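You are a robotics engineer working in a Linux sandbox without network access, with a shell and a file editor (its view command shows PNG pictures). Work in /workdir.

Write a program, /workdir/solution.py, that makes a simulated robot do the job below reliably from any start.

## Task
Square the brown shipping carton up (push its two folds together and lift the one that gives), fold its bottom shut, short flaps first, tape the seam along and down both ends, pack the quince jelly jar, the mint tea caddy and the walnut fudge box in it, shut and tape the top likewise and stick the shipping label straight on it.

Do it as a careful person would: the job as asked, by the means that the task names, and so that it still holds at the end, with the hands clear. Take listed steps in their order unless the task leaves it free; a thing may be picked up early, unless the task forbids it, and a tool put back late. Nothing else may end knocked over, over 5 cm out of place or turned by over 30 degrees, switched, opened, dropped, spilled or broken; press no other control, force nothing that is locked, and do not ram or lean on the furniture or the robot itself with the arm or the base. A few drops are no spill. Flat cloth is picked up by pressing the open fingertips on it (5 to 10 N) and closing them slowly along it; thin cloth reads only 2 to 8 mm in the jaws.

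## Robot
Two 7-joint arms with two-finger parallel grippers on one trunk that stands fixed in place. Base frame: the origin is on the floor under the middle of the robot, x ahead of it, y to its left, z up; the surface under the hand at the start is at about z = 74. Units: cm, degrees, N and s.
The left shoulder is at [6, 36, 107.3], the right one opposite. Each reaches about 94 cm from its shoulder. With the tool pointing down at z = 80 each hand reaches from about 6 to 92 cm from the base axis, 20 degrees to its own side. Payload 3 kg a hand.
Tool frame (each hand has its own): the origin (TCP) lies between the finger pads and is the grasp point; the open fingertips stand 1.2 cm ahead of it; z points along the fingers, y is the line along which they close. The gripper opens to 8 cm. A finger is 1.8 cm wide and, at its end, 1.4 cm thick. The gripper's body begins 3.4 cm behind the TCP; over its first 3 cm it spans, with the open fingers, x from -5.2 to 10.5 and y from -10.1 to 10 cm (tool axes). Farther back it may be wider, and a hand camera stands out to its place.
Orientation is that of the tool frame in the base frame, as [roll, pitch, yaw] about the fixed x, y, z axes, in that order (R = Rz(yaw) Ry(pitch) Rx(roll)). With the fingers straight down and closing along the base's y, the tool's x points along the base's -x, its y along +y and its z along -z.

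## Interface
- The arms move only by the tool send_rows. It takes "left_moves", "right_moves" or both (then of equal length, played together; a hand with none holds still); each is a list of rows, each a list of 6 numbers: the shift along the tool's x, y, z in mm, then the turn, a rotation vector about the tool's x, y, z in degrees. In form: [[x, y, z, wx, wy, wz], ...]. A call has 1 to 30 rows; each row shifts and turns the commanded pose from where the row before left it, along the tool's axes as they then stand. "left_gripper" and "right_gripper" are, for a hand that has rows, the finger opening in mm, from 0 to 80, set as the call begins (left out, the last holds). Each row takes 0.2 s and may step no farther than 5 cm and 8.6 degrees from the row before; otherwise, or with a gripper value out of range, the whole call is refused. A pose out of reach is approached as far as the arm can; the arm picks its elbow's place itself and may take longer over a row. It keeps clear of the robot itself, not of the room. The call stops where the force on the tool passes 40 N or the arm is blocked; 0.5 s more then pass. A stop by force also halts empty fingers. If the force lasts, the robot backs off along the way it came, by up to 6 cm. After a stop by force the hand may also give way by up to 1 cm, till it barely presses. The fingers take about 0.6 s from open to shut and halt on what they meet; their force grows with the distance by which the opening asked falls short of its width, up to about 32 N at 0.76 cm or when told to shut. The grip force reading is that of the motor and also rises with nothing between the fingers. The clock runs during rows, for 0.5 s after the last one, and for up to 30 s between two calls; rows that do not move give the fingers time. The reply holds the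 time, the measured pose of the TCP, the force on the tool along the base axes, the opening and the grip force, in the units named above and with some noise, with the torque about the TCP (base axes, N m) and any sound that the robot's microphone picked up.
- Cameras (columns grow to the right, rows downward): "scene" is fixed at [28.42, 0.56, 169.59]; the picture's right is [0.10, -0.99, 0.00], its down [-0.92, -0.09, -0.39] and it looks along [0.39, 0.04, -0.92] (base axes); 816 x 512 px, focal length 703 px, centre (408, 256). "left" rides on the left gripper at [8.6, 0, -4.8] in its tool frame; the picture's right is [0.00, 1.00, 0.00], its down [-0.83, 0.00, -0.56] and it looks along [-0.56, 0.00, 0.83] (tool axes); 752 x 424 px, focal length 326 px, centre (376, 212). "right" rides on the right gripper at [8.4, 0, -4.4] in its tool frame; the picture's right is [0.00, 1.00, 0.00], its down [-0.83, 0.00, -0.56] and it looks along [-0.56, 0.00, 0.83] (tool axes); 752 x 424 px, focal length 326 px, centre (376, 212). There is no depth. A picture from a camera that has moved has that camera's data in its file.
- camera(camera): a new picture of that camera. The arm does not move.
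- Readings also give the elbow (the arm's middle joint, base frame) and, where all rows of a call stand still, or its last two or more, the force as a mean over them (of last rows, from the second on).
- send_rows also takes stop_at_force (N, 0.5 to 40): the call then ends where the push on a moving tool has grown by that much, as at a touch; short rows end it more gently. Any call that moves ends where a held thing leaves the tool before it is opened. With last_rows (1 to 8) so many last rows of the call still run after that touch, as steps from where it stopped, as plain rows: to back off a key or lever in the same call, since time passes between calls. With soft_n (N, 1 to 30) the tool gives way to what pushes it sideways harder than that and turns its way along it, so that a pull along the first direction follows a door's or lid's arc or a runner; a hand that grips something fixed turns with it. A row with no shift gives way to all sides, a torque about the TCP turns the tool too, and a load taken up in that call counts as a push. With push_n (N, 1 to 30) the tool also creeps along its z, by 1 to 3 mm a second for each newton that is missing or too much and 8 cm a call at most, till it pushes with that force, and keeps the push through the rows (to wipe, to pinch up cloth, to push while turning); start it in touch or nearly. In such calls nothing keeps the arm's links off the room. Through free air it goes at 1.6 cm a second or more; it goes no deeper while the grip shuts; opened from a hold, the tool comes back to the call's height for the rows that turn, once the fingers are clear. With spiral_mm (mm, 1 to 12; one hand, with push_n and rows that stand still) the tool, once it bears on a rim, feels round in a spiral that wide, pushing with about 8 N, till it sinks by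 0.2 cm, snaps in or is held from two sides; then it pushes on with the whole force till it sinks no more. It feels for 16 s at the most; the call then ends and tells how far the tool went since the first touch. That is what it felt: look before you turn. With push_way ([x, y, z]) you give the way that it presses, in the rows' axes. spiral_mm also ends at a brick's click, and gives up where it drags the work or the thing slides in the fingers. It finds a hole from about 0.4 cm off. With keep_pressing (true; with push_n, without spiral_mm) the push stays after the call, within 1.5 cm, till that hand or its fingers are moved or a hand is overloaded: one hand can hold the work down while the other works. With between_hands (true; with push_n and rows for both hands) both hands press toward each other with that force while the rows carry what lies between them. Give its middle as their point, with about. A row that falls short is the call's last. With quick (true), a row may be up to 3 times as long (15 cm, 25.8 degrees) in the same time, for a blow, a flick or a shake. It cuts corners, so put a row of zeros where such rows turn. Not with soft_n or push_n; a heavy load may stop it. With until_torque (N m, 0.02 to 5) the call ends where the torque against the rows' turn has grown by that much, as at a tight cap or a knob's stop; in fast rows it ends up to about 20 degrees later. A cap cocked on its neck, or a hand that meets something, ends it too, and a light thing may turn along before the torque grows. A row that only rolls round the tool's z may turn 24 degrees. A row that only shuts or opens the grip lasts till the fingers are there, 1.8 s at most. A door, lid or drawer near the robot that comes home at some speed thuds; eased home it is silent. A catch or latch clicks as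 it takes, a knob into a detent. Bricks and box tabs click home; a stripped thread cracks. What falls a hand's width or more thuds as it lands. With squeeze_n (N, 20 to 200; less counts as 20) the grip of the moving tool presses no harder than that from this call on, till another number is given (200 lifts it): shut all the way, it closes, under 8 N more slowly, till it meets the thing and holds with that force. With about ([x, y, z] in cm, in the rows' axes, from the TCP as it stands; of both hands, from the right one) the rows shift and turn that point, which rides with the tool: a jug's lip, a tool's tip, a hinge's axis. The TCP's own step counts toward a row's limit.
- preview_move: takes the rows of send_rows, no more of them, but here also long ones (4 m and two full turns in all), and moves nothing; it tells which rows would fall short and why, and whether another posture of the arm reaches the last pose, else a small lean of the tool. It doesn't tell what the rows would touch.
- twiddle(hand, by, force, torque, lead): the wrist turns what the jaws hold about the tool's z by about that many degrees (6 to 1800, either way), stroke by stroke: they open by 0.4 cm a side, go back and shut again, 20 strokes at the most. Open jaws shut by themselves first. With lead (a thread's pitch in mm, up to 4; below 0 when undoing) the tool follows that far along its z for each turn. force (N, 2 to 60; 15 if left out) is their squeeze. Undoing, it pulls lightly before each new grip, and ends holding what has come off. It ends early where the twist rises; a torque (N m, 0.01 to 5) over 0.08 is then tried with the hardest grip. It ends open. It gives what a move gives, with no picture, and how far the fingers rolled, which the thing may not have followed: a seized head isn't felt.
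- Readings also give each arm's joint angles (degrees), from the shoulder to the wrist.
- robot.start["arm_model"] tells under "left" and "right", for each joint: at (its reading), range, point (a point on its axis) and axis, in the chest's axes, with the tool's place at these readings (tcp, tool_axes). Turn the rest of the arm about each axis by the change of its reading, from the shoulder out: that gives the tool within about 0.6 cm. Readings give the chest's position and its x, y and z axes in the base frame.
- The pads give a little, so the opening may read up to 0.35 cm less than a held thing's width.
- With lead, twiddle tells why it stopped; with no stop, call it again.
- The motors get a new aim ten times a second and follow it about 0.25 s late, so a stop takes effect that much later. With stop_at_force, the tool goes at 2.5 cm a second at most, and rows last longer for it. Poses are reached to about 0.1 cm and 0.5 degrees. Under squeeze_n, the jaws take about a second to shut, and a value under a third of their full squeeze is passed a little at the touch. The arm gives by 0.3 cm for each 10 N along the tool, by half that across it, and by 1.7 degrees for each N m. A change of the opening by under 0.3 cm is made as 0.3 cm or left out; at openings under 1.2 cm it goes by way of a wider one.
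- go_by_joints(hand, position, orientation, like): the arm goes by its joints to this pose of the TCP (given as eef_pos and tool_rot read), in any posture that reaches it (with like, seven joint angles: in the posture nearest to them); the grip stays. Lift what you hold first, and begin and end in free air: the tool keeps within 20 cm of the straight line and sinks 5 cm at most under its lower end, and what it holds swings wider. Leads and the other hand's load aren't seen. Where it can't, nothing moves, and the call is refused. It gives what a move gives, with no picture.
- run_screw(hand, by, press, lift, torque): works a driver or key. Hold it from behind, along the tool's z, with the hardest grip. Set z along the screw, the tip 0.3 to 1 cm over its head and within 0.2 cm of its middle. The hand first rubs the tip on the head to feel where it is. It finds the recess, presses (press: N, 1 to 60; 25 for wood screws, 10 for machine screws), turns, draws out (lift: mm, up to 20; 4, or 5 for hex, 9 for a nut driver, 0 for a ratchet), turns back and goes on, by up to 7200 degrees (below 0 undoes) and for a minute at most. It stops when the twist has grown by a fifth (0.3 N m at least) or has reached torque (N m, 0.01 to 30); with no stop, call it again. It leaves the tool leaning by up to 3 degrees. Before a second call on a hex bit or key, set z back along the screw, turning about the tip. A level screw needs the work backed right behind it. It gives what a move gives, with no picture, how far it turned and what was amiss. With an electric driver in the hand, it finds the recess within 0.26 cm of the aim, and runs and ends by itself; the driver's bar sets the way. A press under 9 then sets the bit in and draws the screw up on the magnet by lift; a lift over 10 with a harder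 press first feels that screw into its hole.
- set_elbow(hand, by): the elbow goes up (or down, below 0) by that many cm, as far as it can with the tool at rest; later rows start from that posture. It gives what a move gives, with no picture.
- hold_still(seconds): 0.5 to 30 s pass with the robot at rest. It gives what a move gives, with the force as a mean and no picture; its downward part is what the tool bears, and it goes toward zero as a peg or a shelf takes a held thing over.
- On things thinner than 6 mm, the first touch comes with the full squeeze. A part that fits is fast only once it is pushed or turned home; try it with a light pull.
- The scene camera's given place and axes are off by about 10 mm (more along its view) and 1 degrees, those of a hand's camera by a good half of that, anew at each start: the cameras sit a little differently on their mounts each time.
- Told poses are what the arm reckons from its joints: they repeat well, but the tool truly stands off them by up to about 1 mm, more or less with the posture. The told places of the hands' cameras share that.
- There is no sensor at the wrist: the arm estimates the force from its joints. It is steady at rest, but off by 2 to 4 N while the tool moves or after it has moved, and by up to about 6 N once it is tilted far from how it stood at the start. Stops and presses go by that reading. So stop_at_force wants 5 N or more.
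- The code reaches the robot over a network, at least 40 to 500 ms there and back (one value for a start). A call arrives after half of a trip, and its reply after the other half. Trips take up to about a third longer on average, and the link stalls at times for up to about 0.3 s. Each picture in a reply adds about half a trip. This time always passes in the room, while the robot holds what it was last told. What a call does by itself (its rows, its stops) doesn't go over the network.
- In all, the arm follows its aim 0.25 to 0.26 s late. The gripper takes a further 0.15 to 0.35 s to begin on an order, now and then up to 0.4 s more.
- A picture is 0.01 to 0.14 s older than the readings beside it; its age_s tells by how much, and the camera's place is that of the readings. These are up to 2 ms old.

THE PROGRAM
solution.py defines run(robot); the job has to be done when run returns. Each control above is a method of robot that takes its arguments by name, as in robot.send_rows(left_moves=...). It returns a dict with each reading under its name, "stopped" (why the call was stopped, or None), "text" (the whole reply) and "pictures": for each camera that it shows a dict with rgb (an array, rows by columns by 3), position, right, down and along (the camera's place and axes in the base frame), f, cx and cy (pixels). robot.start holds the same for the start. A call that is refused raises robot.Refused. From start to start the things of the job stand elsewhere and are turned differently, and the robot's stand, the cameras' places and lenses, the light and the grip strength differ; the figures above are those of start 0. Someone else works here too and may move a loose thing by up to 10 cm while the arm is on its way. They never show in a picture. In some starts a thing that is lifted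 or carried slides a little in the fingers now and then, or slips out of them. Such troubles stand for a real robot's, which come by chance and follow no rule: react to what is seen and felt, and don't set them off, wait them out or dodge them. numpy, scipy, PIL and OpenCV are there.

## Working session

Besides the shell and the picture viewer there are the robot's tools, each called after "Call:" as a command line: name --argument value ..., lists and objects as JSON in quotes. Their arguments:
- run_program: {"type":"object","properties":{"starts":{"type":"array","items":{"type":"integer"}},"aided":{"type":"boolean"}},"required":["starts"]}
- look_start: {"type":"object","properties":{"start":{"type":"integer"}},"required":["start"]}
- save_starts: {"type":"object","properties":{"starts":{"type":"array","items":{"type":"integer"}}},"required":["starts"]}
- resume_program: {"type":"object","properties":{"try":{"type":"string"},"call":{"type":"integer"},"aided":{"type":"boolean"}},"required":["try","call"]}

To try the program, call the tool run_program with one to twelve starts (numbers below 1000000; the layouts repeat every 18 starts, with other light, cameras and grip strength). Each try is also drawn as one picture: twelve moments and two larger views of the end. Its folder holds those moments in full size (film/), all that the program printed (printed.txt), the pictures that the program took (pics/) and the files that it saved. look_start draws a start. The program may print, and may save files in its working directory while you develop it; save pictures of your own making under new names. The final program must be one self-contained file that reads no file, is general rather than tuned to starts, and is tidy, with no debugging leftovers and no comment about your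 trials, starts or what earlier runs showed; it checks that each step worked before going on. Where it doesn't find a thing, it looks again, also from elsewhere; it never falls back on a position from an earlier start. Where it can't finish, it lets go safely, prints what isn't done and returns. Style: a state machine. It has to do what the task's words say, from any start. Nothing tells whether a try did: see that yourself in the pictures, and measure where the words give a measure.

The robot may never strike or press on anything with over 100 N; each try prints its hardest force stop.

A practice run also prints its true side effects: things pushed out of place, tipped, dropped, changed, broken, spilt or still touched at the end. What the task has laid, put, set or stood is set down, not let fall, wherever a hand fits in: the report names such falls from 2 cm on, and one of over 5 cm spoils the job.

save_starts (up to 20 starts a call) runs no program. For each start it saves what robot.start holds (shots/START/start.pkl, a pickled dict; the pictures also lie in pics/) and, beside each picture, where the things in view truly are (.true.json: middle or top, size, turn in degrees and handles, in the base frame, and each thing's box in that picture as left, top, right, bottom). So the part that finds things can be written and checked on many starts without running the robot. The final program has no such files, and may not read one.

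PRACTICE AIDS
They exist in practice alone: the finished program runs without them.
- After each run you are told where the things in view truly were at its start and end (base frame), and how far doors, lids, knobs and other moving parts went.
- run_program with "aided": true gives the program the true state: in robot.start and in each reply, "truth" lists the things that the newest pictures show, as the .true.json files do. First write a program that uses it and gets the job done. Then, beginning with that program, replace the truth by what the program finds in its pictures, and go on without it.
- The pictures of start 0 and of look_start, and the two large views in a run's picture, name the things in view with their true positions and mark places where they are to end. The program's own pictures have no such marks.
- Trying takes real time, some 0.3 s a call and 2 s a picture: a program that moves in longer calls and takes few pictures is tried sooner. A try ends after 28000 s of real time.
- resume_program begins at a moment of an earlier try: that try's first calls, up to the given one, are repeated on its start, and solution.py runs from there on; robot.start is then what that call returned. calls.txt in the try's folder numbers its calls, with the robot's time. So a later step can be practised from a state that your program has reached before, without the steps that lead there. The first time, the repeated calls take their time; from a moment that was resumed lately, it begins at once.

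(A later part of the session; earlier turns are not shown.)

```bash
cd /workdir && cat dev/lib1.py dev/lib2.py
```

```text
import re
def zrot(deg): return rot(UP, deg)
def frame_at(p, yaw): return pose(p, zrot(yaw))
def yaw_of(C): return math.degrees(math.atan2(C[1, 0], C[0, 0]))
def see(b, want):
    """Carton frame: origin at wall-height centre, x along the seam nearest to `want` degrees."""
    b.cam('scene'); T = {t['name'][22:]: t for t in b.last['truth'] if t['name'].startswith('brown shipping carton')}
    yaw = T['inside' if 'inside' in T else '']['yaw']; yaw += 180 * round((want - yaw) / 180)
    w = [np.array(T[n]['centre']) for n in ('', 'back wall') if n in T]
    p = (w[0] + w[1]) / 2 if len(w) == 2 else (np.r_[T['inside']['top'][:2], w[0][2]] if 'inside' in T else w[0] + 7.65 * np.array([math.sin(math.radians(T['']['yaw'])), -math.cos(math.radians(T['']['yaw'])), 0]))
    return frame_at(p, yaw)

def turn_carton(b, C, goal):
    """Pinch the long flap on the +y side and carry the carton along the table."""
    grip = pose([0, 7.65, 5.1 + 7.6 - 1.6], DOWN)
    b.go(left=shifted(C @ grip, [0, 0, 7]), lg=45); b.go(left=C @ grip, step=1.5)
    b.go(left=C @ grip, hold=5, lg=0); print('pinch', b.last['left_grip_width'], b.last['left_ft_force'])
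    n = max(1, math.ceil(gap(C, goal)[1] / 4), math.ceil(gap(C, goal)[0] / .8))
    b.path(left=[between(C, goal, (k + 1) / n) @ grip for k in range(n)]); brief(b, 'turned')
    b.go(left=goal @ grip, hold=4, lg=30); b.go(left=shifted(goal @ grip, [0, 0, 8]), step=2); b.go(left=PARK['left'])

def short_pose(C, phi, r, lean=20, back=0):
    out = {}; t = math.radians(phi)
    for h, s in (('left', 1), ('right', -1)):
        R = rot([0, 1, 0], lean * s) @ frame([0, 0, -1], [0, 1, 0])
        k = -s * np.sign(R[0, 1])
        x = 11.15 - r * math.sin(t) + .2 * math.cos(t) + back; z = 4.7 + r * math.cos(t) + .2 * math.sin(t)
        out[h] = C @ place(R, [0, k * (5.4 if phi + lean <= 90 else 4.0), 1.2], [s * x, 0, z])
    return out
def fold_short(b, C, over=135):
    P = short_pose(C, 0, 6, back=2)
    b.go(**{h: shifted(T, [0, 0, 9]) for h, T in P.items()}, lg=80, rg=80); b.go(**P, step=2)
    for phi, r in ((0, 6), (25, 5.5), (45, 4.8), (65, 4.2), (85, 3.6), (110, 3.3), (over, 3.2), (over + 8, 3.2)):
        b.go(**short_pose(C, phi, r), step=.4); b.cam('scene'); brief(b, 'short %g' % phi)
    b.note(b.r.hold_still(seconds=12))
    for phi, r in ((110, 3.2), (80, 3.4)): b.go(**short_pose(C, phi, r), step=.5)
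    b.go(**{h: shifted(b.cmd[h], [0, 4 if h == 'left' else -4, 12]) for h in P}, step=2); b.go(**PARK)

def long_pose(C, phi, r, lean=33, back=0, x=0):
    out = {}; t = math.radians(phi)
    for h, s in (('left', 1), ('right', -1)):
        R = rot([1, 0, 0], -lean * s) @ frame([0, 0, -1], [0, s, 0])
        y = 7.65 - r * math.sin(t) + .2 * math.cos(t) + back; z = 5.1 + r * math.cos(t) + .2 * math.sin(t)
        out[h] = C @ place(R, [-0.9 if phi + lean < 90 else 0.9, 0, 1.2], [x, s * y, z])
    return out
def fold_long(b, C):
    P = long_pose(C, 0, 6, back=2)
    b.go(**{h: shifted(T, [0, 0, 8]) for h, T in P.items()}, lg=80, rg=80); b.go(**P, step=2)
    for phi, r in ((0, 6), (25, 5.7), (45, 5.2), (65, 4.4), (80, 3.8), (95, 3.4)):
        b.go(**long_pose(C, phi, r), step=.4); b.cam('scene'); brief(b, 'long %g' % phi)
        if b.last['stopped']: return
    b.note(b.r.hold_still(seconds=12)); brief(b, 'held')
    for phi, r in ((65, 4.4), (35, 5.4)): b.go(**long_pose(C, phi, r), step=.5)
    b.go(**{h: shifted(b.cmd[h], [0, 4 if h == 'left' else -4, 8]) for h in P}, step=2); b.go(**PARK)

ROLLER = np.array([-19.4, -3.35, 0])
def take_gun(b):
    b.cam('scene'); g = b.truth['red tape gun']; a = math.radians(g['yaw'])
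    u = np.array([math.cos(a), math.sin(a), 0]); v = np.array([-u[1], u[0], 0])
    p = np.array(g['centre']) - 7 * u - 1.5 * v; p[2] = 78.2
    R = frame([0, 0, -1], -u)
    b.go(right=pose(p + [0, 0, 14], R), rg=50); b.go(right=pose(p, R), step=1.5)
    b.go(right=pose(p, R), hold=3, rg=28); p = p + 2.2 * u
    b.go(right=pose(p, R), step=.4); p = p + .4 * u
    b.go(right=pose(p, R), step=.08, rg=0, hold=2, squeeze_n=200); b.cam('right'); print(b.last['right_grip_width'], b.last['right_gripper_force'])
    b.go(right=pose(p + [0, 0, 3], R), step=.5, hold=4); print('lifted', b.last['right_ft_force'], b.last['right_wrist_torque']); b.cam('right'); b.go(right=pose(p + [0, 0, 28], R), step=2)
    b.go(right=pose([62, -25, 110], frame([0, 1, 0], [-1, 0, 0])), turn=5)
    b.go(right=pose([62, -10, 116], frame([0, 1, 0], [0, 0, 1])), turn=5, hold=2); b.cam('scene')
    ROLLER[:] = (np.linalg.inv(b.at('right')) @ np.r_[np.array(b.truth['red tape gun']['centre']) + [-4.67, 0, -13.45], 1])[:3]; print('ROLLER', ROLLER)
def gun_pose(C, x, z, lean):
    """Roller axis at (x, 0, z) of the carton; lean > 0 tips the handle toward -x."""
    return C @ place(rot([0, 1, 0], -lean) @ frame([0, 1, 0], [0, 0, 1]), ROLLER, [x, 0, z])
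def hold_pose(C, x, z, lean=35):
    return C @ place(rot([0, 1, 0], -lean) @ DOWN, [0.9, 0, 1.2], [x, 0, z])
def tb(b, tag):
    L = b.last; f = lambda v: ','.join('%.1f' % x for x in v)
    snd = [l for l in L['text'].split('\n') if 'sound' in l or 'hear' in l]
    rl = (b.at('right') @ np.r_[ROLLER, 1])[:3]
    print(tag, re.sub(r' t9.*B', '', carton_state(b).split(' T ')[0]), 'FL', f(L['left_ft_force']), '|roller', f(rl), 'F', f(L['right_ft_force']), 'Ty %.2f' % L['right_wrist_torque'][1], 'w', L['right_grip_width'], *snd, *others(b))
def side_hold(C, x, y, z, lean=40):
    return C @ place(rot([1, 0, 0], -lean) @ frame([0, 0, -1], [0, 1, 0]), [0.9, 0, 1.2], [x, y, z])
def press_rows(b, poses, way, n):
    """Right hand rows with a kept push along the base-frame direction `way`."""
    w = b.cmd['right'][:3, :3].T @ np.asarray(way, float)
    b.path(right=poses, push_n=n, push_way=[float(x) for x in w]); b.cmd['right'] = b.at('right')
def top_hold(C, x, z, lean=20):
    return C @ place(rot([1, 0, 0], -lean) @ frame([0, 0, -1], [0, 1, 0]), [0.9, 0, 1.2], [x, 2, z])
def handle_line(b):
    """Direction (degrees) and offset of the gun's handle in the right tool frame."""
    p = b.cam('right'); im = cv2.GaussianBlur(p['rgb'], (0, 0), 1.5).astype(float)
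    red = (im[..., 0] > 2.6 * im[..., 1]) & (im[..., 0] > 2.6 * im[..., 2]) & (im[..., 0] > 25)
    Rc = np.column_stack([[0, 1, 0], unit([-0.827, 0, -0.562]), unit([-0.562, 0, 0.827])])
    pts = []
    for r in range(20, 280, 10):
        c = np.flatnonzero(red[r])
        if len(c) < 40: continue
        run = max(np.split(c, np.flatnonzero(np.diff(c) > 12) + 1), key=len)
        d = Rc @ [((run[0] + run[-1]) / 2 - p['cx']) / p['f'], (r - p['cy']) / p['f'], 1]
        pts.append(np.array([8.4, 0, -4.4]) + d * (3.3 / d[2]))
    pts = np.array(pts); k = np.polyfit(pts[:, 0], pts[:, 1], 1)
    return math.degrees(math.atan(k[0])), k[1], float(np.std(pts[:, 1] - np.polyval(k, pts[:, 0])))

def splay_pose(C, psi, r, lean, off=0):
    """Fingertips on the inner faces of the long flaps, which lean out by psi."""
    out = {}; t = math.radians(psi)
    for h, s in (('left', 1), ('right', -1)):
        R = rot([1, 0, 0], -lean * s) @ frame([0, 0, -1], [0, s, 0])
        y = 7.65 + r * math.sin(t) - (.2 + off) * math.cos(t); z = 5.1 + r * math.cos(t) + (.2 + off) * math.sin(t)
        out[h] = C @ place(R, [0.9 if psi - lean < 90 else -0.9, 0, 1.2], [0, s * y, z])
    return out
def st(b, tag):
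    b.cam('scene'); f = lambda v: ','.join('%.1f' % x for x in v)
    print(tag, carton_state(b), 'F', f(b.last['left_ft_force']), '|', f(b.last['right_ft_force']))
def splay(b, C, over=125):
    P = splay_pose(C, 0, 5.4, 25, 1.9)
    b.go(**{h: shifted(T, [0, 0, 7]) for h, T in P.items()}, lg=80, rg=80); b.go(**P, step=1.5); st(b, 'in')
    for psi, r, lean in ((25, 5.4, 25), (50, 5.2, 20), (75, 5, 10), (95, 4.6, 0), (110, 4.4, 0), (over, 4.2, 0)):
        b.go(**splay_pose(C, psi, r, lean), step=.5, turn=3); st(b, 'out %g' % psi)
        if b.last['stopped']: break
    b.note(b.r.hold_still(seconds=10))
    for psi, r, lean in ((95, 4.6, 0), (60, 5, 0)): b.go(**splay_pose(C, psi, r, lean), step=.6)
    b.go(**{h: shifted(b.cmd[h], [0, 0, 6]) for h in P}, step=2); st(b, 'splayed')
def raise_pose(C, psi, gap=0, lean=30):
    """The inner sides of the fingers against the edges of the long flaps, which lean out by psi."""
    out = {}; t = math.radians(psi)
    for h, s in (('left', 1), ('right', -1)):
        R = rot([1, 0, 0], -lean * s) @ frame([0, 0, -1], [0, s, 0])
        out[h] = C @ place(R, [-0.9, 0, -0.4], [0, s * (7.65 + 7.6 * math.sin(t) + gap), 5.1 + 7.6 * math.cos(t)])
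    return out

def snd(b): return ' '.join(l for l in b.last['text'].split('\n') if 'heard' in l)
def on_end(p, yaw):
    """Frame of a carton that lies on a short wall with its open end toward the robot."""
    return pose(p, zrot(yaw) @ rot([0, 1, 0], -90))
def lowest(C, zlo, zhi):
    return min((C @ [x, y, z, 1])[2] for x in (-11.35, 11.35) for y in (-7.85, 7.85) for z in (zlo, zhi))
def raised(C, zlo, zhi, gap): return shifted(C, [0, 0, 74 + gap - lowest(C, zlo, zhi)])
def clamp(C, half, x=-8, z=2, t=0, al=8):
    return {h: C @ T for h, T in clamp_pose([x, 0, z], np.array([0, 1., 0]), rot([0, 1, 0], t) @ UP, half, al).items()}
def preview(b, h, Ts):
    q = [b.cmd[h]] + Ts
    return b.r.preview_move(**{h + '_moves': [row(q[k], q[k + 1]) for k in range(len(Ts))]})
def pinch_flip(b, E, goal, zlo):
    g = pose([8.4, 7.65, 11.5], rot([0, 1, 0], 45) @ DOWN)
    b.go(left=E @ g @ pose([0, 0, -9], np.eye(3)), lg=45, turn=6); b.go(left=E @ g, step=1); b.show()
    b.go(left=E @ g, hold=5, lg=0); st(b, 'pinch %g' % b.last['left_grip_width'])
    for ks in (range(0, 8), range(8, 16), range(16, 25)):
        b.path(left=[raised(between(E, goal, max(0, k - 2) / 22), zlo, 12.7, min(2.5, .5 + k * .5)) @ g for k in ks]); st(b, 'flip')
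    b.go(left=raised(goal, zlo, 12.7, 0) @ g, step=.3); st(b, 'down'); b.show()
    b.go(left=b.cmd['left'], hold=4, lg=30); b.go(left=b.cmd['left'] @ pose([0, 0, -6], np.eye(3)), step=1.5); b.go(left=PARK['left'], turn=6)
def carry(b, pick, put, opening, tag):
    b.go(left=shifted(pick, [0, 0, 10]), lg=80, turn=6); b.go(left=pick, step=1.5)
    b.go(left=pick, hold=6, lg=0, squeeze_n=20); w = b.last['left_grip_width']
    top = 74 + 18 + 1.5 + (pick[2, 3] - 75.2)
    up = lambda T: pose([T[0, 3], T[1, 3], top], T[:3, :3])
    b.go(left=up(pick), step=2); b.note(b.r.hold_still(seconds=.6)); print(tag, 'w', w, b.last['left_grip_width'], b.last['left_ft_force'])
    b.go(left=up(put[0]), step=2, turn=5)
    for T in put: b.go(left=T, step=.5, stop_at_force=12); print('  at', np.round(b.at('left')[:3, 3] - T[:3, 3], 1), b.last['left_ft_force'], b.last['stopped'])
    b.go(left=b.cmd['left'], hold=4, lg=w * 10 + 9); print('  ', snd(b))
    for T in put[-2::-1]: b.go(left=T, step=1)
    b.go(left=up(put[0]), step=2); b.cam('left')

CAM_AXES = np.column_stack([[0, 1, 0], unit([-0.827, 0, -0.562]), unit([-0.562, 0, 0.827])])
def handle_axis(rgb, f, cx, cy):
    im = cv2.GaussianBlur(rgb.astype(np.float32), (0, 0), sigmaX=.8, sigmaY=2.5)
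    share = (im[..., 1] + 2) / (im[..., 0] + im[..., 1] + 6)
    own = np.median(share[200:290, int(cx) - 15:int(cx) + 15])
    mask = cv2.morphologyEx((share < own + .07).astype(np.uint8), cv2.MORPH_CLOSE, np.ones((5, 9), np.uint8))
    n, lab = cv2.connectedComponents(mask); k = lab[260, int(cx)]
    grad = np.abs(cv2.Sobel(im, cv2.CV_32F, 1, 0))[..., 1:].sum(2)
    rows = np.arange(6, 295, 4); N = []; res = []
    for side in (0, -1):
        P = []
        for r in rows:
            c = np.flatnonzero(lab[r] == k)
            if len(c) < 30 or not 8 < c[side] < rgb.shape[1] - 8: continue
            c = c[side] - 6 + int(np.argmax(grad[r, c[side] - 6:c[side] + 7])); a, b, d = grad[r, c - 1:c + 2]
            P.append((r, c + np.clip(.5 * (a - d) / (a - 2 * b + d - 1e-6), -1, 1)))
        r, e = np.array(P).T; ok = r > 150
        for _ in range(6):
            p = np.polyfit(r[ok], e[ok], 1); d = np.abs(e - np.polyval(p, r)); ok = d < max(.8, 2 * np.median(d[ok]))
        a, b = [np.array([(np.polyval(p, r) - cx) / f, (r - cy) / f, 1]) for r in (120, 300)]
        N.append(CAM_AXES @ unit(np.cross(a, b))); res.append((round(d[ok].std(), 2), int(ok.sum())))
    d = unit(np.cross(*N)); d *= np.sign(d[0])
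    half = math.acos(N[0] @ N[1]) / 2
    m = unit(np.cross(unit(N[0] + N[1]), d)); m *= np.sign(m[2])
    p = np.array([8.4, 0, -4.4]) + m * 1.1 / math.tan(half); p -= d * p[0] / d[0]
    return d, p, res

def take_gun(b):
    b.cam('scene'); g = b.truth['red tape gun']; a = math.radians(g['yaw'])
    u = np.array([math.cos(a), math.sin(a), 0]); v = np.array([-u[1], u[0], 0])
    p = np.array(g['centre']) - 3.1 * u - 1.7 * v; p[2] = 78.2
    R = frame([0, 0, -1], -u)
    b.go(right=pose(p + [0, 0, 14], R), rg=50); b.go(right=pose(p, R), step=1.5)
    b.go(right=pose(p, R), hold=5, rg=0, squeeze_n=200); b.cam('right')
    A = pose(p + [0, 0, 12], R); B = pose([62, -18, 112], frame([0, 1, 0], [0, 0, 1]))
    b.path(right=[pose(p + [0, 0, z], R) for z in (1, 3.5, 7.5, 12)] + [between(A, B, (k + 1) / 15) for k in range(15)] + [B] * 3)
    b.cam('right'); b.cam('scene')
    print('GUN', (np.linalg.inv(b.at('right')) @ np.r_[np.array(b.truth['red tape gun']['centre']), 1])[:3], b.truth['red tape gun']['tilt'], b.last['right_joint angles'])
    return pose(p, R)
def tq(b, C, tag):
    L = b.last; f = lambda v: ','.join('%.1f' % x for x in v)
    print(tag, 'FL', f(L['left_ft_force']), '|roller', f((np.linalg.inv(C) @ b.at('right') @ np.r_[ROLLER, 1])[:3]), 'F', f(L['right_ft_force']), 'w', L['right_grip_width'], heard())

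HOME = dict(left=[-1.1, -15.6, 4.7, 133.7, 1.4, 62.0, 2.9], right=[1.1, -15.6, -4.7, 133.7, -1.4, 62.0, -2.9])
def home(b, h):
    b.go(**{h: PARK[h]}, turn=6)
    if np.abs(np.subtract(b.last[h + '_joint angles'], HOME[h])).max() > 25:
        b.note(b.r.go_by_joints(hand=h, position=list(PARK[h][:3, 3]), orientation=[180, 0, 180], like=HOME[h])); b.cmd[h] = b.at(h)
def tape(b, C, G, low):
    ex = C[:3, 0]
    b.go(right=gun_pose(C, 14.5, 9, -10)); b.go(right=gun_pose(C, 14.5, low, -10), step=1.5)
    b.go(right=gun_pose(C, 11.7, low, -10), step=.3, hold=2); tq(b, C, 'press')
    b.go(right=gun_pose(C, 11.7, 4.6, -10), step=.35); tq(b, C, 'up')
    b.go(right=gun_pose(C, 12.9, 5.2, -10), step=.3); b.go(right=gun_pose(C, 12.7, 7.6, -10), step=.4)
    b.go(right=gun_pose(C, 10.4, 7.6, -6), step=.4, turn=1); tq(b, C, 'over')
    b.go(right=gun_pose(C, 10.4, 5, -6), step=.2, stop_at_force=6); tq(b, C, 'land')
    T = b.cmd['right']; press_rows(b, [T] * 3 + [shifted(T, -.4 * i * ex) for i in range(1, 27)], [0, 0, -1], 9); tq(b, C, 'top')
    b.go(left=shifted(b.cmd['left'], [-2, 0, 4]), step=.6); home(b, 'left')
    T = b.cmd['right']; press_rows(b, [T] * 3 + [shifted(T, -.41 * i * ex) for i in range(1, 27)], [0, 0, -1], 9); tq(b, C, 'top')
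    b.go(right=shifted(b.cmd['right'], [0, 0, 1.2]), step=.4)
    b.go(right=gun_pose(C, -12, 7.5, 45), step=.6, turn=4); tq(b, C, 'round')
    H = lambda z: C @ pose([5.6, 0, z + 1.2], DOWN)
    b.go(left=H(13), lg=60); b.go(left=H(6), step=1); b.go(left=H(4.6), step=.3); tq(b, C, 'hold')
    b.go(right=gun_pose(C, -14, 6, 65), step=.6, turn=4); b.go(right=gun_pose(C, -13.6, 4.4, 75), step=.6, turn=4); tq(b, C, 'ready')
    T = b.cmd['right']; press_rows(b, [T] * 10, ex, 7); tq(b, C, 'press')
    T = b.cmd['right']; n = 14; press_rows(b, [shifted(T, [0, 0, (low - 4.2) * i / n]) for i in range(1, n + 1)], ex, 7); tq(b, C, 'down')
    b.go(right=shifted(b.cmd['right'], -2 * ex), step=.6); tq(b, C, 'back')
    b.go(left=shifted(b.cmd['left'], [0, 0, 8]), step=2); home(b, 'left')
    b.go(right=gun_pose(C, -15, 8, 60), turn=5); tq(b, C, 'up'); b.go(right=gun_pose(C, -12, 14, 20), turn=5); tq(b, C, 'up')
def return_gun(b, G):
    G = G @ pose([2, -.8, 0], np.eye(3)); p = G[:3, 3]
    b.go(right=pose([60, -20, 112], frame([0, 1, 0], [0, 0, 1]))); b.go(right=shifted(G, [0, 0, 14]), turn=8)
    b.go(right=shifted(G, [0, 0, 1.2]), step=1.6, stop_at_force=20); print(b.last['stopped'], b.last['right_ft_force'])
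    b.go(right=shifted(G, [0, 0, -.6]), step=.3, stop_at_force=9); print((b.at('right')[:3, 3] - p).round(1))
    b.go(right=b.cmd['right'], hold=4, rg=45); b.go(right=shifted(b.cmd['right'], [0, 0, 12]), step=2); home(b, 'right')
```

```bash
cd /workdir && for f in s1 s2 s3 h6 t7 p1 q1 q3 q7 l2; do echo "=== $f"; cat dev/$f.py; done
```

```text
=== s1
def run(robot):
    b = Bot(robot)
    b.go(**PARK); b.cam('scene')
    c = part(b, 'back wall') + [0, 15, 0]
    p = np.array([c[0], c[1] - 8.5, 0])
    b.go(right=pose(p + [0, 0, 90], DOWN), rg=80); b.go(right=pose(p + [0, 0, 77.8], DOWN), step=2)
    b.go(right=pose(p + [0, 0, 75.5], DOWN), step=.4, stop_at_force=6)
    T = shifted(b.cmd['right'], [0, 0, -.6]); b.go(right=T)
    b.go(right=shifted(T, [-7.3, 1.7, 0]), step=.7); b.go(right=shifted(b.cmd['right'], [0, 0, 12]), step=2)
    b.go(**PARK); b.cam('scene'); brief(b, 'dragged')
    c = part(b, 'back wall') + [0, 15, 0]
    RL = frame([0, 0, -1], [0, -1, 0]); RR = frame([0, 0, -1], [0, -1, 0])
    yl = c[1] + 11.3; yr = c[1] - 26.3
    xl = c[0]; xr = c[0] - 1
    b.go(left=pose([xl, yl + 1.3, 92], RL), right=pose([xr, yr - 1.3, 90], RR), lg=40, rg=40); b.show()
    b.go(left=pose([xl, yl + 1.3, 75.4], RL), right=pose([xr, yr - 1.3, 75.4], RR), step=1.5); brief(b, 'down')
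    b.go(left=pose([xl, yl - 1.5, 75.4], RL), right=pose([xr, yr + 1.5, 75.4], RR), step=.2, stop_at_force=6); brief(b, 'push')
    y0 = b.cmd['left'][1, 3]
    b.go(right=shifted(b.cmd['right'], [0, 1.2, 0]), left=shifted(b.cmd['left'], [0, -1.2, 0]), step=.3); brief(b, 'load')
    def arc(a, pre):
        t = math.radians(a)
        return pose([xl, y0 + 1.2 - pre - 22.3 * (1 - math.cos(t)), 75.4 + 22.3 * (math.sin(t) - .035) - min(.8, (a - 2) / 30)], RL)
    for a, pre in ((3, 2.5), (5, 2.5), (7, 2.4), (10, 2.0), (16, 1.5), (24, .8), (35, .4), (45, 0), (52, 0)):
        b.go(left=arc(a, pre), step=.3 if a < 12 else .6); brief(b, 'arc %g' % a)
        if a == 7 and wall(b) < 4: return
    b.cam('scene')
=== s2
def run(robot):
    b = resumed(robot); b.cam('scene')
    RL = frame([0, 0, -1], [0, -1, 0]); RR = RL
    L = 22.3
    e = lambda a: np.array([0, L * math.cos(math.radians(a)), L * math.sin(math.radians(a))])
    pl = b.at('left')[:3, 3] + [0, -.2, 0]; pr = (b.at('right') @ [-.9, 0, 1.2, 1])[:3] + [0, .2, 0]
    d = np.array([5, 11.5, 0])
    b.go(left=pose(pl + d, RL), right=place(RR, [-.9, 0, 1.2], pr + d), step=.8); brief(b, 'shift')
    pl = pl + d; pr = pr + d
    b.go(right=place(rot([1, 0, 0], 22) @ RR, [-.9, 0, 1.2], pr + [0, .5, .9]), turn=4); brief(b, 'tilt')
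    for a in (60, 70, 78, 85):
        b.go(left=pose(pl + e(a) - e(50.3) + [0, max(0, (a - 76) * .12), 0], RL), step=.7); brief(b, 'arc %g' % a)
    b.go(left=shifted(b.cmd['left'], [0, 0, -3]), step=.6); brief(b, 'slide')
    b.go(left=shifted(b.cmd['left'], [0, 0, -2]), step=.3, stop_at_force=8); brief(b, 'down')
    b.go(left=shifted(b.cmd['left'], [0, 0, -.4])); brief(b, 'press')
    b.go(right=shifted(b.cmd['right'], [0, -3, 1])); brief(b, 'right off')
    b.go(right=shifted(b.cmd['right'], [-3, -8, 25])); b.go(right=PARK['right']); b.cam('scene'); brief(b, 'right away')
    p0 = b.cmd['left'][:3, 3].copy(); a0 = wall(b)
    for a in (95, 105, 115, 125, 135):
        b.go(left=pose(p0 + e(a) - e(a0), RL), step=.7); brief(b, 'over %g' % a)
    b.cam('scene')
    for a in (125, 115, 105, 95, 88):
        b.go(left=pose(p0 + e(a) - e(a0) + [0, .2, .3], RL), step=.8); brief(b, 'back %g' % a)
    b.go(left=shifted(b.cmd['left'], [0, 2, 1]), step=.5); b.go(left=shifted(b.cmd['left'], [0, 3, 7])); b.go(**PARK); b.cam('scene'); brief(b, 'free')
=== s3
def run(robot):
    b = resumed(robot); b.cam('scene')
    RL = frame([0, 0, -1], [0, -1, 0])
    b.note(robot.hold_still(seconds=10)); brief(b, 'held')
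    e = lambda a: np.array([0, 22.3 * math.cos(math.radians(a)), 22.3 * math.sin(math.radians(a))])
    p0 = np.array([62.8, 18.1, 97.1])
    for a in (125, 105, 88):
        b.go(left=pose(p0 + e(a) - e(88) + [0, .2, .3], RL), step=.8)
    b.go(left=shifted(b.cmd['left'], [0, 2, 1]), step=.5); b.go(left=shifted(b.cmd['left'], [0, 3, 7])); b.go(**PARK); b.cam('scene'); brief(b, 'free')
    b.note(robot.hold_still(seconds=10)); brief(b, 'later')
=== h6
def run(robot):
    b = resumed(robot)
    C = see(b, 0); turn_carton(b, C, frame_at([60, 3, C[2, 3]], 90))
    C = see(b, 90); print(C[:3, 3], yaw_of(C)); fold_short(b, C)
    C = see(b, 90); brief(b, 'shorts'); turn_carton(b, C, frame_at([60, 3, C[2, 3]], 0))
    C = see(b, 0); print(C[:3, 3], yaw_of(C)); fold_long(b, C); b.cam('scene'); brief(b, 'longs')
=== t7
def run(robot):
    b = resumed(robot); C = frame_at([60.9, 2.5, 86.6], 1); ROLLER[:] = [-19.1, -3.4, 0]
    q = lambda tag: print(tag, snd(b), b.last['right_joint angles'])
    b.go(right=shifted(b.cmd['right'], [-2, 0, 0]), step=.6); q('back')
    b.go(left=shifted(b.cmd['left'], [0, 0, 8]), step=2); b.go(left=PARK['left'])
    b.go(right=gun_pose(C, -14.5, 7, 60), turn=5); q('up'); b.go(right=gun_pose(C, -8, 10, 20), turn=5); q('up')
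    b.go(right=shifted(gun_pose(C, -4, 10, 10), [0, -22, 0]), turn=5); q('side')
    a = math.radians(0); u = np.array([math.cos(a), math.sin(a), 0]); v = np.array([-u[1], u[0], 0])
    p = np.array([61.4, -42.6, 78.2]) - 4.4 * u - 1.5 * v; R = frame([0, 0, -1], -u)
    b.go(right=pose(p + [0, 0, 24], R), turn=5); q('r2')
    b.go(right=pose(p + [0, 0, 2], R), step=1.5); b.go(right=pose(p - [0, 0, .5], R), step=.3, stop_at_force=6); print(b.at('right')[:3, 3], snd(b))
    b.go(right=b.cmd['right'], hold=4, rg=40); b.go(right=shifted(b.cmd['right'], -2 * u), step=.6); b.go(right=shifted(b.cmd['right'], [0, 0, 12]), step=2)
    b.go(right=PARK['right']); b.cam('scene'); print(gun_state(b)); q('park')
    C = see(b, 0); kw = dict(x=-7, z=1.5, t=-30)
    b.go(**{h: shifted(T, [0, 0, 9]) for h, T in clamp(C, 11, **kw).items()}, lg=50, rg=50, turn=6); b.go(**clamp(C, 9, **kw), step=1.5); b.show()
    b.go(**clamp(C, 7, **kw), step=.15, stop_at_force=6); half = (b.at('left')[1, 3] - b.at('right')[1, 3]) / 2 - (clamp(C, 0, **kw)['left'][1, 3] - C[1, 3]); print('half', half)
    half -= .3; b.go(**clamp(C, half, **kw), step=.15); st(b, 'clamped')
    E = on_end([62, 2.5, 85.35], 0) @ pose([0, 0, 0], rot([1, 0, 0], 180))
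    E = pose([62, 2.5, 85.35], rot([0, 1, 0], 90))
    for ks in ((0, 1, 2, 3, 4, 5, 6), (7, 8, 9, 10, 11, 12), (13, 14, 15, 16, 17, 18)):
        b.path(**both([clamp(raised(between(C, E, k / 18), -12.7, 5.3, min(1.2, .5 + k * .3)), half, **kw) for k in ks])); st(b, 'tip')
    b.go(**clamp(raised(E, -12.7, 5.3, 0), half, **kw), step=.2); st(b, 'down'); b.show()
    b.go(**clamp(E, 11, **kw), step=.5); b.go(**{h: shifted(T, [0, 0, 8]) for h, T in clamp(E, 14, **kw).items()}); b.go(**PARK, turn=6); st(b, 'on end'); b.show()
=== p1
def run(robot):
    b = resumed(robot); b.cam('scene')
    E = on_end([60.75, 2.35, 85.35], 11)
    pinch_flip(b, E, frame_at([59, 3, 79.3], 90), -5.3)
    C = see(b, 90); print(C[:3, 3], yaw_of(C)); turn_carton(b, C, frame_at([59, 3, C[2, 3]], 0))
    C = see(b, 0); print(C[:3, 3], yaw_of(C)); splay(b, C); b.go(**PARK)
    C = see(b, 0); print(C[:3, 3], yaw_of(C))
    at = lambda x, y, h, R: C @ pose([x, y, h - 5.3], R)
    t = b.truth['mint tea caddy']; R = zrot(-90) @ DOWN
    carry(b, pose(np.r_[t['centre'][:2], 82.7 - .7], zrot(-20) @ DOWN), [at(4, .3, 11.5, DOWN), at(5.7, .3, 10.5, DOWN), at(5.7, .3, 7.55, DOWN)], 52, 'caddy')
    t = b.truth['walnut fudge box']; L = rot([1, 0, 0], 5) @ R
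    carry(b, pose(np.r_[t['centre'][:2], 79.2 + .1], zrot(t['yaw'] - 90) @ L), [at(0, -3.2, 16, L), at(0, -3.2, 6, L)], 46, 'fudge')
    t = b.truth['quince jelly jar']; L = rot([1, 0, 0], 12) @ R
    carry(b, pose(np.r_[t['centre'][:2], 82.3 - 1], L), [at(0, 4.15, 16, L), at(0, 4.15, 6.45, L)], 54, 'jar')
    b.go(left=PARK['left']); b.cam('scene'); print(C[:3, 3], *[(b.truth[n]['centre'], b.truth[n]['tilt']) for n in ('mint tea caddy', 'walnut fudge box', 'quince jelly jar')])
=== q1
def run(robot):
    b = resumed(robot); C = see(b, 0)
    a = -ang(b, 'front top flap')
    P = raise_pose(C, a, 1.5)
    b.go(**{h: shifted(T, [0, 0, 6]) for h, T in P.items()}, lg=80, rg=80); b.go(**P, step=1.5)
    for psi, lean in ((a - 3, 30), (58, 20), (45, 5), (30, 0), (15, 0), (3, 0)):
        b.go(**raise_pose(C, psi, 0, lean), step=.5, turn=3)
    b.go(**long_pose(C, 17, 6, 20), step=.5, turn=3); st(b, 'over')
    b.note(robot.hold_still(seconds=10)); b.go(**long_pose(C, -20, 6), step=.5)
    b.go(**{h: shifted(b.cmd[h], [0, 0, 8]) for h in P}); b.go(**PARK)
    C = see(b, 0); st(b, 'raised'); turn_carton(b, C, frame_at([59, 3, C[2, 3]], 90))
    C = see(b, 90); print(C[:3, 3], yaw_of(C))
    P = short_pose(C, 0, 6, back=2)
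    b.go(**{h: shifted(T, [0, 0, 9]) for h, T in P.items()}, lg=80, rg=80); b.go(**P, step=2)
    for phi, r in ((0, 6), (25, 5.5), (45, 4.8), (65, 4.2), (85, 3.6), (110, 3.3), (135, 3.2), (143, 3.2)):
        b.go(right=short_pose(C, phi, r)['right'], left=short_pose(C, min(phi, 100), max(r, 3.5))['left'], step=.4)
        if phi > 80: st(b, 'short %g' % phi)
    b.note(b.r.hold_still(seconds=10))
    for phi, r in ((110, 3.2), (80, 3.4)): b.go(right=short_pose(C, phi, r)['right'], left=short_pose(C, phi - 25, 3.8)['left'], step=.5)
    b.go(**{h: shifted(b.cmd[h], [0, 4 if h == 'left' else -4, 12]) for h in P}, step=2); b.go(**PARK)
    C = see(b, -90); st(b, 'shorts'); turn_carton2(b, C, frame_at([59, 3, C[2, 3]], 0))
    C = see(b, 0); print(C[:3, 3], yaw_of(C))
    hold = lambda phi, r: short_pose(C @ pose([0, 2.5, 0], np.eye(3)), phi, r)['right']
    b.go(left=shifted(hold(45, 4.8), [0, 0, 9]), lg=80, right=shifted(long_pose(C, 0, 6, back=2, x=4)['right'], [0, 0, 8]), rg=80)
    b.go(left=hold(45, 4.8), right=long_pose(C, 0, 6, back=2, x=4)['right'], step=1.5); b.show()
    for phi, r in ((65, 4.2), (85, 3.6), (97, 3.5)): b.go(left=hold(phi, r), step=.4)
    st(b, 'held')
    for phi, r in ((0, 6), (25, 5.7), (45, 5.2), (55, 4.8)):
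        b.go(right=long_pose(C, phi, r, x=4)['right'], step=.3); st(b, 'long %g' % phi)
    b.go(left=shifted(b.cmd['left'], [0, 0, 12]), step=1.5); st(b, 'left off')
    P = long_pose(C, 0, 6, back=2)['left']; b.go(left=shifted(P, [0, 0, 8])); b.go(left=P, step=1.5)
    for phi, r in ((0, 6), (25, 5.7), (45, 5.2)): b.go(left=long_pose(C, phi, r)['left'], step=.4)
    st(b, 'left 45')
    for phi, r in ((65, 4.4), (80, 3.8), (95, 3.4)):
        b.go(left=long_pose(C, phi, r)['left'], right=long_pose(C, phi, r, x=4)['right'], step=.4); st(b, 'long %g' % phi)
    b.note(b.r.hold_still(seconds=10))
    for phi, r in ((65, 4.4), (35, 5.4)): b.go(left=long_pose(C, phi, r)['left'], right=long_pose(C, phi, r, x=4)['right'], step=.5)
    b.go(**{h: shifted(b.cmd[h], [0, 4 if h == 'left' else -4, 8]) for h in ('left', 'right')}, step=2); b.go(**PARK); st(b, 'longs')
def turn_carton2(b, C, goal):
    grip = pose([0, 7.65, 5.1 + 7.6 - 1.6], DOWN)
    b.go(left=shifted(C @ grip, [0, 0, 7]), lg=45); b.show(); b.go(left=C @ grip, step=1.5)
    b.go(left=C @ grip, hold=5, lg=0); print('pinch', b.last['left_grip_width'], b.last['left_ft_force'])
    n = max(1, math.ceil(gap(C, goal)[1] / 4), math.ceil(gap(C, goal)[0] / .8))
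    b.path(left=[between(C, goal, (k + 1) / n) @ grip for k in range(n)]); brief(b, 'turned')
    b.go(left=goal @ grip, hold=4, lg=30); b.go(left=shifted(goal @ grip, [0, 0, 8]), step=2); b.go(left=PARK['left'])
=== q3
def run(robot):
    b = resumed(robot); C = see(b, 0); print(C[:3, 3], yaw_of(C))
    g0 = dict(b.truth['red tape gun'])
    G = take_gun(b); ROLLER[:] = [-17.0, -3.3, 0]
    b.go(left=hold_pose(C, -8, 15), lg=80); b.go(left=hold_pose(C, -8, 7), step=.6); st(b, 'half')
    b.go(left=hold_pose(C, -8, 6.2), step=.3, hold=2, lg=40); b.go(left=hold_pose(C, -8, 5.3 - .9), step=.3); st(b, 'hold')
    b.go(right=gun_pose(C, 14.5, 9, -10)); b.go(right=gun_pose(C, 14.5, -1.5, -10), step=1.5, hold=2); tq(b, C, 'ready')
    b.go(right=gun_pose(C, 11.5, -1.5, -10), step=.3, hold=3); tq(b, C, 'press')
    b.go(right=gun_pose(C, 11.5, 4.5, -10), step=.4); tq(b, C, 'up')
    b.go(right=shifted(b.cmd['right'], [1.2, 0, .6]), step=.3); b.go(right=shifted(b.cmd['right'], [0, 0, 2.5]), step=.4); tq(b, C, 'off')
    b.cam('right')
    b.go(right=gun_pose(C, 9.2, 7.6, -6), step=.4, turn=1); tq(b, C, 'over')
    b.go(right=gun_pose(C, 9.2, 5, -6), step=.2, stop_at_force=6); tq(b, C, 'land')
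    ex = C[:3, 0]
    T = b.cmd['right']; press_rows(b, [T] * 3 + [shifted(T, -.4 * i * ex) for i in range(1, 25)], [0, 0, -1], 9); tq(b, C, 'top')
    b.go(left=shifted(b.cmd['left'], [-2, 0, 4]), step=.6); b.go(left=pose([50, 28, 108], DOWN)); st(b, 'left off')
    T = b.cmd['right']; press_rows(b, [T] * 3 + [shifted(T, -.4 * i * ex) for i in range(1, 25)], [0, 0, -1], 9); tq(b, C, 'top')
    b.go(right=shifted(b.cmd['right'], [0, 0, 1.2]), step=.4); b.cam('right'); st(b, 'edge')
    b.go(right=gun_pose(C, -12, 7.5, 45), step=.6, turn=4); tq(b, C, 'round')
    H = lambda z: C @ pose([5.6, 0, z + 1.2], DOWN)
    b.go(left=H(13), lg=50); b.go(left=H(6), step=1); b.go(left=H(4.7), step=.3); tq(b, C, 'hold')
    b.go(right=gun_pose(C, -14, 6, 65), step=.6, turn=4); b.go(right=gun_pose(C, -14, 4.2, 75), step=.6, turn=4); tq(b, C, 'ready'); b.show()
    T = b.cmd['right']; press_rows(b, [T] * 14, ex, 7); tq(b, C, 'press')
    T = b.cmd['right']; press_rows(b, [shifted(T, [0, 0, -.3 * i]) for i in range(1, 20)], ex, 7); tq(b, C, 'down'); b.show()
    b.go(right=shifted(b.cmd['right'], -2 * ex), step=.6); tq(b, C, 'back')
    b.go(left=shifted(b.cmd['left'], [0, 0, 8]), step=2); b.go(left=PARK['left'])
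    b.go(right=gun_pose(C, -14.5, 7, 60), turn=5); tq(b, C, 'up'); b.go(right=gun_pose(C, -8, 12, 20), turn=5); tq(b, C, 'up')
    b.go(right=shifted(gun_pose(C, -4, 17, 10), [0, -22, 0]), turn=5); tq(b, C, 'side')
    a = math.radians(g0['yaw']); u = np.array([math.cos(a), math.sin(a), 0]); v = np.array([-u[1], u[0], 0])
    p = G[:3, 3]; R = G[:3, :3]
    b.go(right=pose(p + [0, 0, 24], R), turn=5)
    b.go(right=pose(p + [0, 0, 2], R), step=1.5); b.go(right=pose(p - [0, 0, .5], R), step=.3, stop_at_force=6)
    b.go(right=b.cmd['right'], hold=4, rg=40); b.go(right=shifted(b.cmd['right'], [0, 0, 12]), step=2)
    b.go(right=PARK['right']); st(b, 'done'); print(gun_state(b), heard())
    b.go(left=cam_pose(C[:3, 3] + [-24, 10, 22], C[:3, 3] + [-8, 0, 0], [1, 0, 0])); b.cam('left'); b.go(left=PARK['left'])
=== q7
def run(robot):
    b = resumed(robot); C = frame_at([59.15, 3.2, 79.2], 0); ROLLER[:] = [-17.0, -3.3, 0]
    tape(b, C, None, .65)
    return_gun(b, pose([59.3, -44.1, 78.2], DOWN)); st(b, 'done'); print(gun_state(b), heard())
=== l2
def tip_pose(p, yaw, pitch):
    t = math.radians(pitch)
    return place(zrot(yaw) @ frame([math.sin(t), 0, -math.cos(t)], [0, -1, 0]), [0, 0, 1.2], p)
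def lab(b, tag, cam='left'):
    b.cam(cam); t = b.truth['shipping label']
    print(tag, *[v for k, v in t.items() if k not in ('name', 'size', 'box')], b.last['right_ft_force'], b.last['right_grip_width'], heard())
def run(robot):
    b = resumed(robot)
    b.go(right=pose([57.4, -45.0, 78.3], DOWN), step=.3); b.go(right=b.cmd['right'], hold=4, rg=45); b.go(right=shifted(b.cmd['right'], [0, 0, 16]))
    home(b, 'right'); C = see(b, 0); t = b.truth['shipping label']; e = np.array(t['centre']) - [5.7, 0, 0]
    b.go(left=cam_pose([62, 24, 93], [60, 0, 87], [0, 0, 1]), lg=80)
    P = tip_pose(e + [-3, 0, 14], 0, 52)
    b.note(robot.go_by_joints(hand='right', position=list(P[:3, 3]), orientation=list(Rot.from_matrix(P[:3, :3]).as_euler('xyz', degrees=True)), like=[-5, 25, 15, 123, -150, 30, 60])); b.cmd['right'] = b.at('right')
    b.go(right=tip_pose(e + [-2, 0, 0], 0, 52), rg=26, step=1.5); b.go(right=tip_pose(e + [1.5, 0, 0], 0, 52), step=.5)
    b.go(right=tip_pose(e + [1.6, 0, 1.0], 0, 52), rg=0, step=.25, hold=4); lab(b, 'shut', 'scene')
    b.go(right=tip_pose(e + [3.0, 0, 4], 0, 52), step=.5); lab(b, 'peel', 'scene')
    b.go(right=tip_pose(e + [5.0, 0, 8], 0, 52), step=.5); lab(b, 'peel', 'scene')
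    b.go(right=tip_pose(e + [4, 0, 14], 0, 52), step=1); lab(b, 'free', 'scene'); print(b.truth['label feeder']['centre'])
    Q = lambda x, h, pitch: C @ tip_pose([x, -3.6, 5.3 + h], 0, pitch)
    b.go(right=Q(-2.4, 12, 62), step=1.5); lab(b, 'over')
    for x, h, pitch in ((-2.4, 6.5, 62), (-2.6, 5.2, 62), (-3.2, 3.8, 60), (-3.6, 2.6, 54), (-3.8, 2.0, 48)):
        b.go(right=Q(x, h, pitch), step=.4, turn=2); lab(b, 'lay %g' % h)
    b.go(right=b.cmd['right'], rg=12, hold=4); lab(b, 'open')
    for x, h in ((-5.5, 2.0), (-8, 2.0), (-10, 5)): b.go(right=Q(x, h, 48), step=.3); lab(b, 'out %g' % x)
    b.go(right=Q(-10, 16, 48)); b.cam('scene'); b.show()
```

```bash
cd /workdir && cat dev/kin.py tmp/layouts.py tmp/rect.py tmp/mont.py; cat shots/0/pics/000_scene.true.json | head -c 5000; cat shots/0/pics/000_left.json
```

```text
import pickle, math, numpy as np
from scipy.spatial.transform import Rotation as Rot
exec(open('/workdir/dev/lib0.py').read())
_d = pickle.load(open('/workdir/shots/0/start.pkl', 'rb'))
CHEST = np.array(_d['chest position'])
def _rod(a, t):
    K = np.array([[0, -a[2], a[1]], [a[2], 0, -a[0]], [-a[1], a[0], 0]])
    return np.eye(3) + math.sin(t) * K + (1 - math.cos(t)) * K @ K
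class Arm:
    def __init__(s, h):
        m = _d['arm_model'][h]; s.h = h
        s.q0 = np.array(m['at']); s.rng = np.array(m['range'])
        s.P = np.array(m['point']) + CHEST; s.A = np.array([unit(a) for a in m['axis']])
        U, _, V = np.linalg.svd(np.array(m['tool_axes']).T)
        s.T0 = pose(np.array(m['tcp']) + CHEST, U @ V)
    def fk(s, q):
        R = np.eye(3); t = np.zeros(3); P = []; A = []
        for i in range(7):
            P.append(R @ s.P[i] + t); A.append(R @ s.A[i])
            Ri = _rod(s.A[i], math.radians(q[i] - s.q0[i]))
            t = R @ (s.P[i] - Ri @ s.P[i]) + t; R = R @ Ri
        return pose(R @ s.T0[:3, 3] + t, R @ s.T0[:3, :3]), np.array(P), np.array(A)
    def ik(s, T, q, it=80, pull=0.0):
        q = np.array(q, float); mid = s.rng.mean(1); half = (s.rng[:, 1] - s.rng[:, 0]) / 2
        for k in range(it):
            F, P, A = s.fk(q)
            e = np.r_[(T[:3, 3] - F[:3, 3]) / 30, Rot.from_matrix(T[:3, :3] @ F[:3, :3].T).as_rotvec()]
            if np.linalg.norm(e) < 1e-3 and (k > 10 or not pull): break
            J = np.vstack([np.cross(A, F[:3, 3] - P).T / 30, A.T])
            W = np.ones(7)
            for _ in range(2):
                Jw = J * W; Ji = Jw.T @ np.linalg.inv(Jw @ Jw.T + 1e-4 * np.eye(6))
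                x = (q - mid) / half
                dq = W * (Ji @ e + (np.eye(7) - Ji @ Jw) @ (-pull * x ** 9))
                dq = np.degrees(dq); dq *= min(1, 15 / (np.abs(dq).max() + 1e-9))
                bad = (q + dq < s.rng[:, 0]) | (q + dq > s.rng[:, 1])
                if not bad.any(): break
                W[bad] = 0.02
            q = np.clip(q + dq, s.rng[:, 0], s.rng[:, 1])
        F = s.fk(q)[0]
        return q, gap(F, T)
    def track(s, Ts, q, pull=0.2):
        out = []; T0 = s.fk(q)[0]
        for T in Ts:
            d, a = gap(T0, T); n = max(1, math.ceil(d / 4), math.ceil(a / 8))
            for k in range(n): q, e = s.ik(between(T0, T, (k + 1) / n), q, 25, pull)
            out.append((q, e)); T0 = T
        return out
    def margin(s, q): return np.minimum(q - s.rng[:, 0], s.rng[:, 1] - q).min()
LA, RA = Arm('left'), Arm('right')
import json, numpy as np
def layout(s):
    T={}
    for c in ('scene','left','right'):
        for t in json.load(open(f'/workdir/shots/{s}/pics/000_{c}.true.json'))['things']: T[t['name']]=t
    if 'brown shipping carton' in T: c=np.array(T['brown shipping carton']['centre'][:2])
    else: c=np.array(T['brown shipping carton back wall']['centre'][:2])+[0,15]
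    return c,T
def outline(t,n=60):
    a=np.radians(t['yaw']); u=np.array([np.cos(a),np.sin(a)]); v=np.array([-u[1],u[0]]); p=np.array(t['centre'][:2])
    if 'jar' in t['name'] or 'caddy' in t['name']:
        k=np.linspace(0,6.283,n); return p+2.7*np.c_[np.cos(k),np.sin(k)]
    P=[p+i*u*t['size'][0]/2+j*v*t['size'][1]/2 for i,j in ((1,1),(1,-1),(-1,-1),(-1,1),(1,1))]
    return np.vstack([np.linspace(P[i],P[i+1],n) for i in range(4)])
if __name__=='__main__':
  for s in range(18):
    c,T=layout(s); o=lambda n: outline(T[n])-c if n in T else np.zeros((0,2))
    def ext(P,x0,x1,f): 
        P=P[(P[:,0]>x0)&(P[:,0]<x1)]; return round(float(f(P[:,1])),1) if len(P) else None
    G=np.vstack([o(n) for n in ('quince jelly jar','mint tea caddy')])
    print(s,'mail: flat',ext(o('mailing board'),-20,5.3,np.max),'fing',ext(o('mailing board'),-12,-4.5,np.max),'| giftboard flat',ext(o('gift board'),-20,5.3,np.min),'fing',ext(o('gift board'),-11,-3.5,np.min),'cyl body',ext(G,-17.5,3,np.min),'box',ext(G,-10,-4.5,np.min),'fudge',ext(o('walnut fudge box'),-17.5,3,np.min),'feeder x',o('label feeder')[:,0].min().round(1) if 'label feeder' in T else None, 'leaf', np.round(np.array(T['carton leaflet']['centre'][:2])-c,1) if 'carton leaflet' in T else None)
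  for s in range(18):
    c,T=layout(s)
    if 'carton leaflet' in T: print(T['carton leaflet']); break
  print([T[n] for n in T if 'gift' in n or 'mailing' in n])
import json, sys, numpy as np, cv2
def load(p):
    d = json.load(open(p[:-4] + '.json')); d['rgb'] = cv2.imread(p)[:, :, ::-1]; return d
def proj(d, P):
    q = np.asarray(P, float) - d['position']
    z = q @ np.array(d['along'])
    return np.stack([d['cx'] + d['f'] * (q @ np.array(d['right'])) / z, d['cy'] + d['f'] * (q @ np.array(d['down'])) / z], -1)
def rect(d, o, a, b, ra, rb, k=20):
    A, B = np.meshgrid(np.arange(*ra, 1 / k), np.arange(*rb, 1 / k))
    uv = proj(d, np.array(o) + A[..., None] * np.array(a) + B[..., None] * np.array(b)).astype(np.float32)
    return cv2.remap(np.ascontiguousarray(d['rgb']), uv[..., 0], uv[..., 1], cv2.INTER_CUBIC)
import sys
from PIL import Image, ImageDraw
def mont(files,out,cols=3,scale=1.0,labels=None):
    ims=[Image.open(f).convert('RGB') for f in files]
    w,h=ims[0].size; w=int(w*scale);h=int(h*scale)
    rows=(len(ims)+cols-1)//cols
    M=Image.new('RGB',(w*cols,h*rows))
    for i,im in enumerate(ims):
        im=im.resize((w,h),Image.LANCZOS)
        ImageDraw.Draw(im).text((3,3),labels[i] if labels else files[i],fill=(255,255,0))
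        M.paste(im,((i%cols)*w,(i//cols)*h))
    M.save(out)
if __name__=='__main__':
    mont(sys.argv[4:],sys.argv[1],int(sys.argv[2]),float(sys.argv[3]))
{"time_s": 0.0, "things": [{"name": "brown shipping carton", "centre": [64.2, 11.5, 74.2], "size": [22.0, 10.1, 0.4], "yaw": -90.0, "tilt": 0, "foot_top_z": [74.0, 74.3]}, {"name": "quince jelly jar", "centre": [81.8, 33.3, 78.7], "size": [5.4, 5.4, 7.1], "yaw": 83.0, "tilt": 0, "foot_top_z": [75.2, 82.3], "box": [181, 122, 228, 176]}, {"name": "brown shipping carton inside", "top": [59.7, 11.5, 81.8], "size": [20.8, 13.8], "yaw": -90.0}, {"name": "mint tea caddy", "centre": [72.4, 34.5, 78.9], "size": [5.2, 5.2, 7.5], "yaw": 83.0, "tilt": 0, "foot_top_z": [75.2, 82.7], "box": [157, 176, 207, 232]}, {"name": "walnut fudge box", "centre": [62.9, 35.7, 77.2], "size": [7.5, 4.6, 4.0], "yaw": 83.0, "tilt": 0, "foot_top_z": [75.2, 79.2], "box": [128, 248, 198, 295]}, {"name": "shipping label", "centre": [70.7, -21.8, 82.7], "size": [7.6, 11.4, 0.0], "yaw": -86.0, "tilt": 0, "foot_top_z": [82.6, 82.8], "box": [555, 212, 617, 279]}, {"name": "label feeder", "centre": [73.3, -21.6, 78.9], "size": [12.0, 11.8, 7.5], "yaw": -86.0, "tilt": 0, "foot_top_z": [75.2, 82.7], "box": [528, 195, 560, 276]}, {"name": "brown shipping carton back wall", "centre": [64.2, -3.5, 75.1], "moves": "turns", "axis": [-1.0, 0.0, 0.0], "pivot": [64.2, -14.5, 74.9], "now": 178.0, "shut_open": [90.0, 0.0], "box": [361, 251, 522, 334]}, {"name": "brown shipping carton back top flap", "centre": [73.1, -3.5, 75.1], "handles": [[76.1, -3.5, 75.1]], "moves": "turns", "axis": [0.0, 1.0, 0.0], "pivot": [69.3, -3.5, 75.1], "now": 0.0, "shut_open": [90.0, 0.0], "box": [372, 205, 521, 265]}, {"name": "red tape gun", "centre": [63.2, -34.8, 78.1], "size": [30.7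, 12.5, 5.8], "yaw": 4.0, "tilt": 0, "foot_top_z": [75.2, 81.0], "handles": [[54.0, -37.2, 78.1]], "box": [618, 203, 714, 427]}, {"name": "brown shipping carton back bottom flap", "centre": [55.3, -3.5, 75.1], "handles": [[52.3, -7.1, 75.1]], "moves": "turns", "axis": [0.0, -1.0, 0.0], "pivot": [59.1, -3.5, 75.1], "now": 0.0, "shut_open": [90.0, 0.0], "box": [358, 318, 518, 387]}, {"name": "mailing board", "centre": [64.3, -29.5, 74.6], "size": [27.5, 33.0, 1.2], "yaw": -86.0, "tilt": 0, "foot_top_z": [74.0, 75.2], "box": [522, 202, 743, 428]}, {"name": "brown shipping carton left bottom flap", "centre": [55.7, 15.0, 74.8], "handles": [[52.7, 12.6, 74.9]], "moves": "turns", "axis": [0.0, -1.0, 0.03], "pivot": [59.5, 15.0, 74.8], "now": 0.0, "shut_open": [90.0, 0.0], "box": [249, 307, 360, 369]}, {"name": "gift board", "centre": [72.4, 34.5, 74.6], "size": [10.0, 29.0, 1.2], "yaw": 83.0, "tilt": 0, "foot_top_z": [74.0, 75.2], "box": [122, 135, 253, 317]}, {"name": "brown shipping carton left wall", "centre": [64.2, 15.0, 74.8], "moves": "turns", "axis": [-1.0, 0.0, 0.0], "pivot": [64.2, 7.5, 74.9], "now": 2.0, "shut_open": [90.0, 0.0], "box": [256, 246, 369, 316]}, {"name": "brown shipping carton front bottom flap", "centre": [55.3, 11.5, 74.2], "handles": [[52.3, 15.1, 74.2]], "moves": "turns", "axis": [0.0, 1.0, 0.0], "pivot": [59.1, 11.5, 74.2], "now": 0.0, "shut_open": [90.0, 0.0], "box": [249, 320, 405, 378]}]}{"position": [43.35, 32.84, 113.18], "right": [-0.0019, 1.0, -0.0013], "down": [0.8271, 0.0023, 0.562], "along": [0.562, -0.0, -0.8271], "f": 325.9, "cx": 376.0, "cy": 212.0, "age_s": 0.036}
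```

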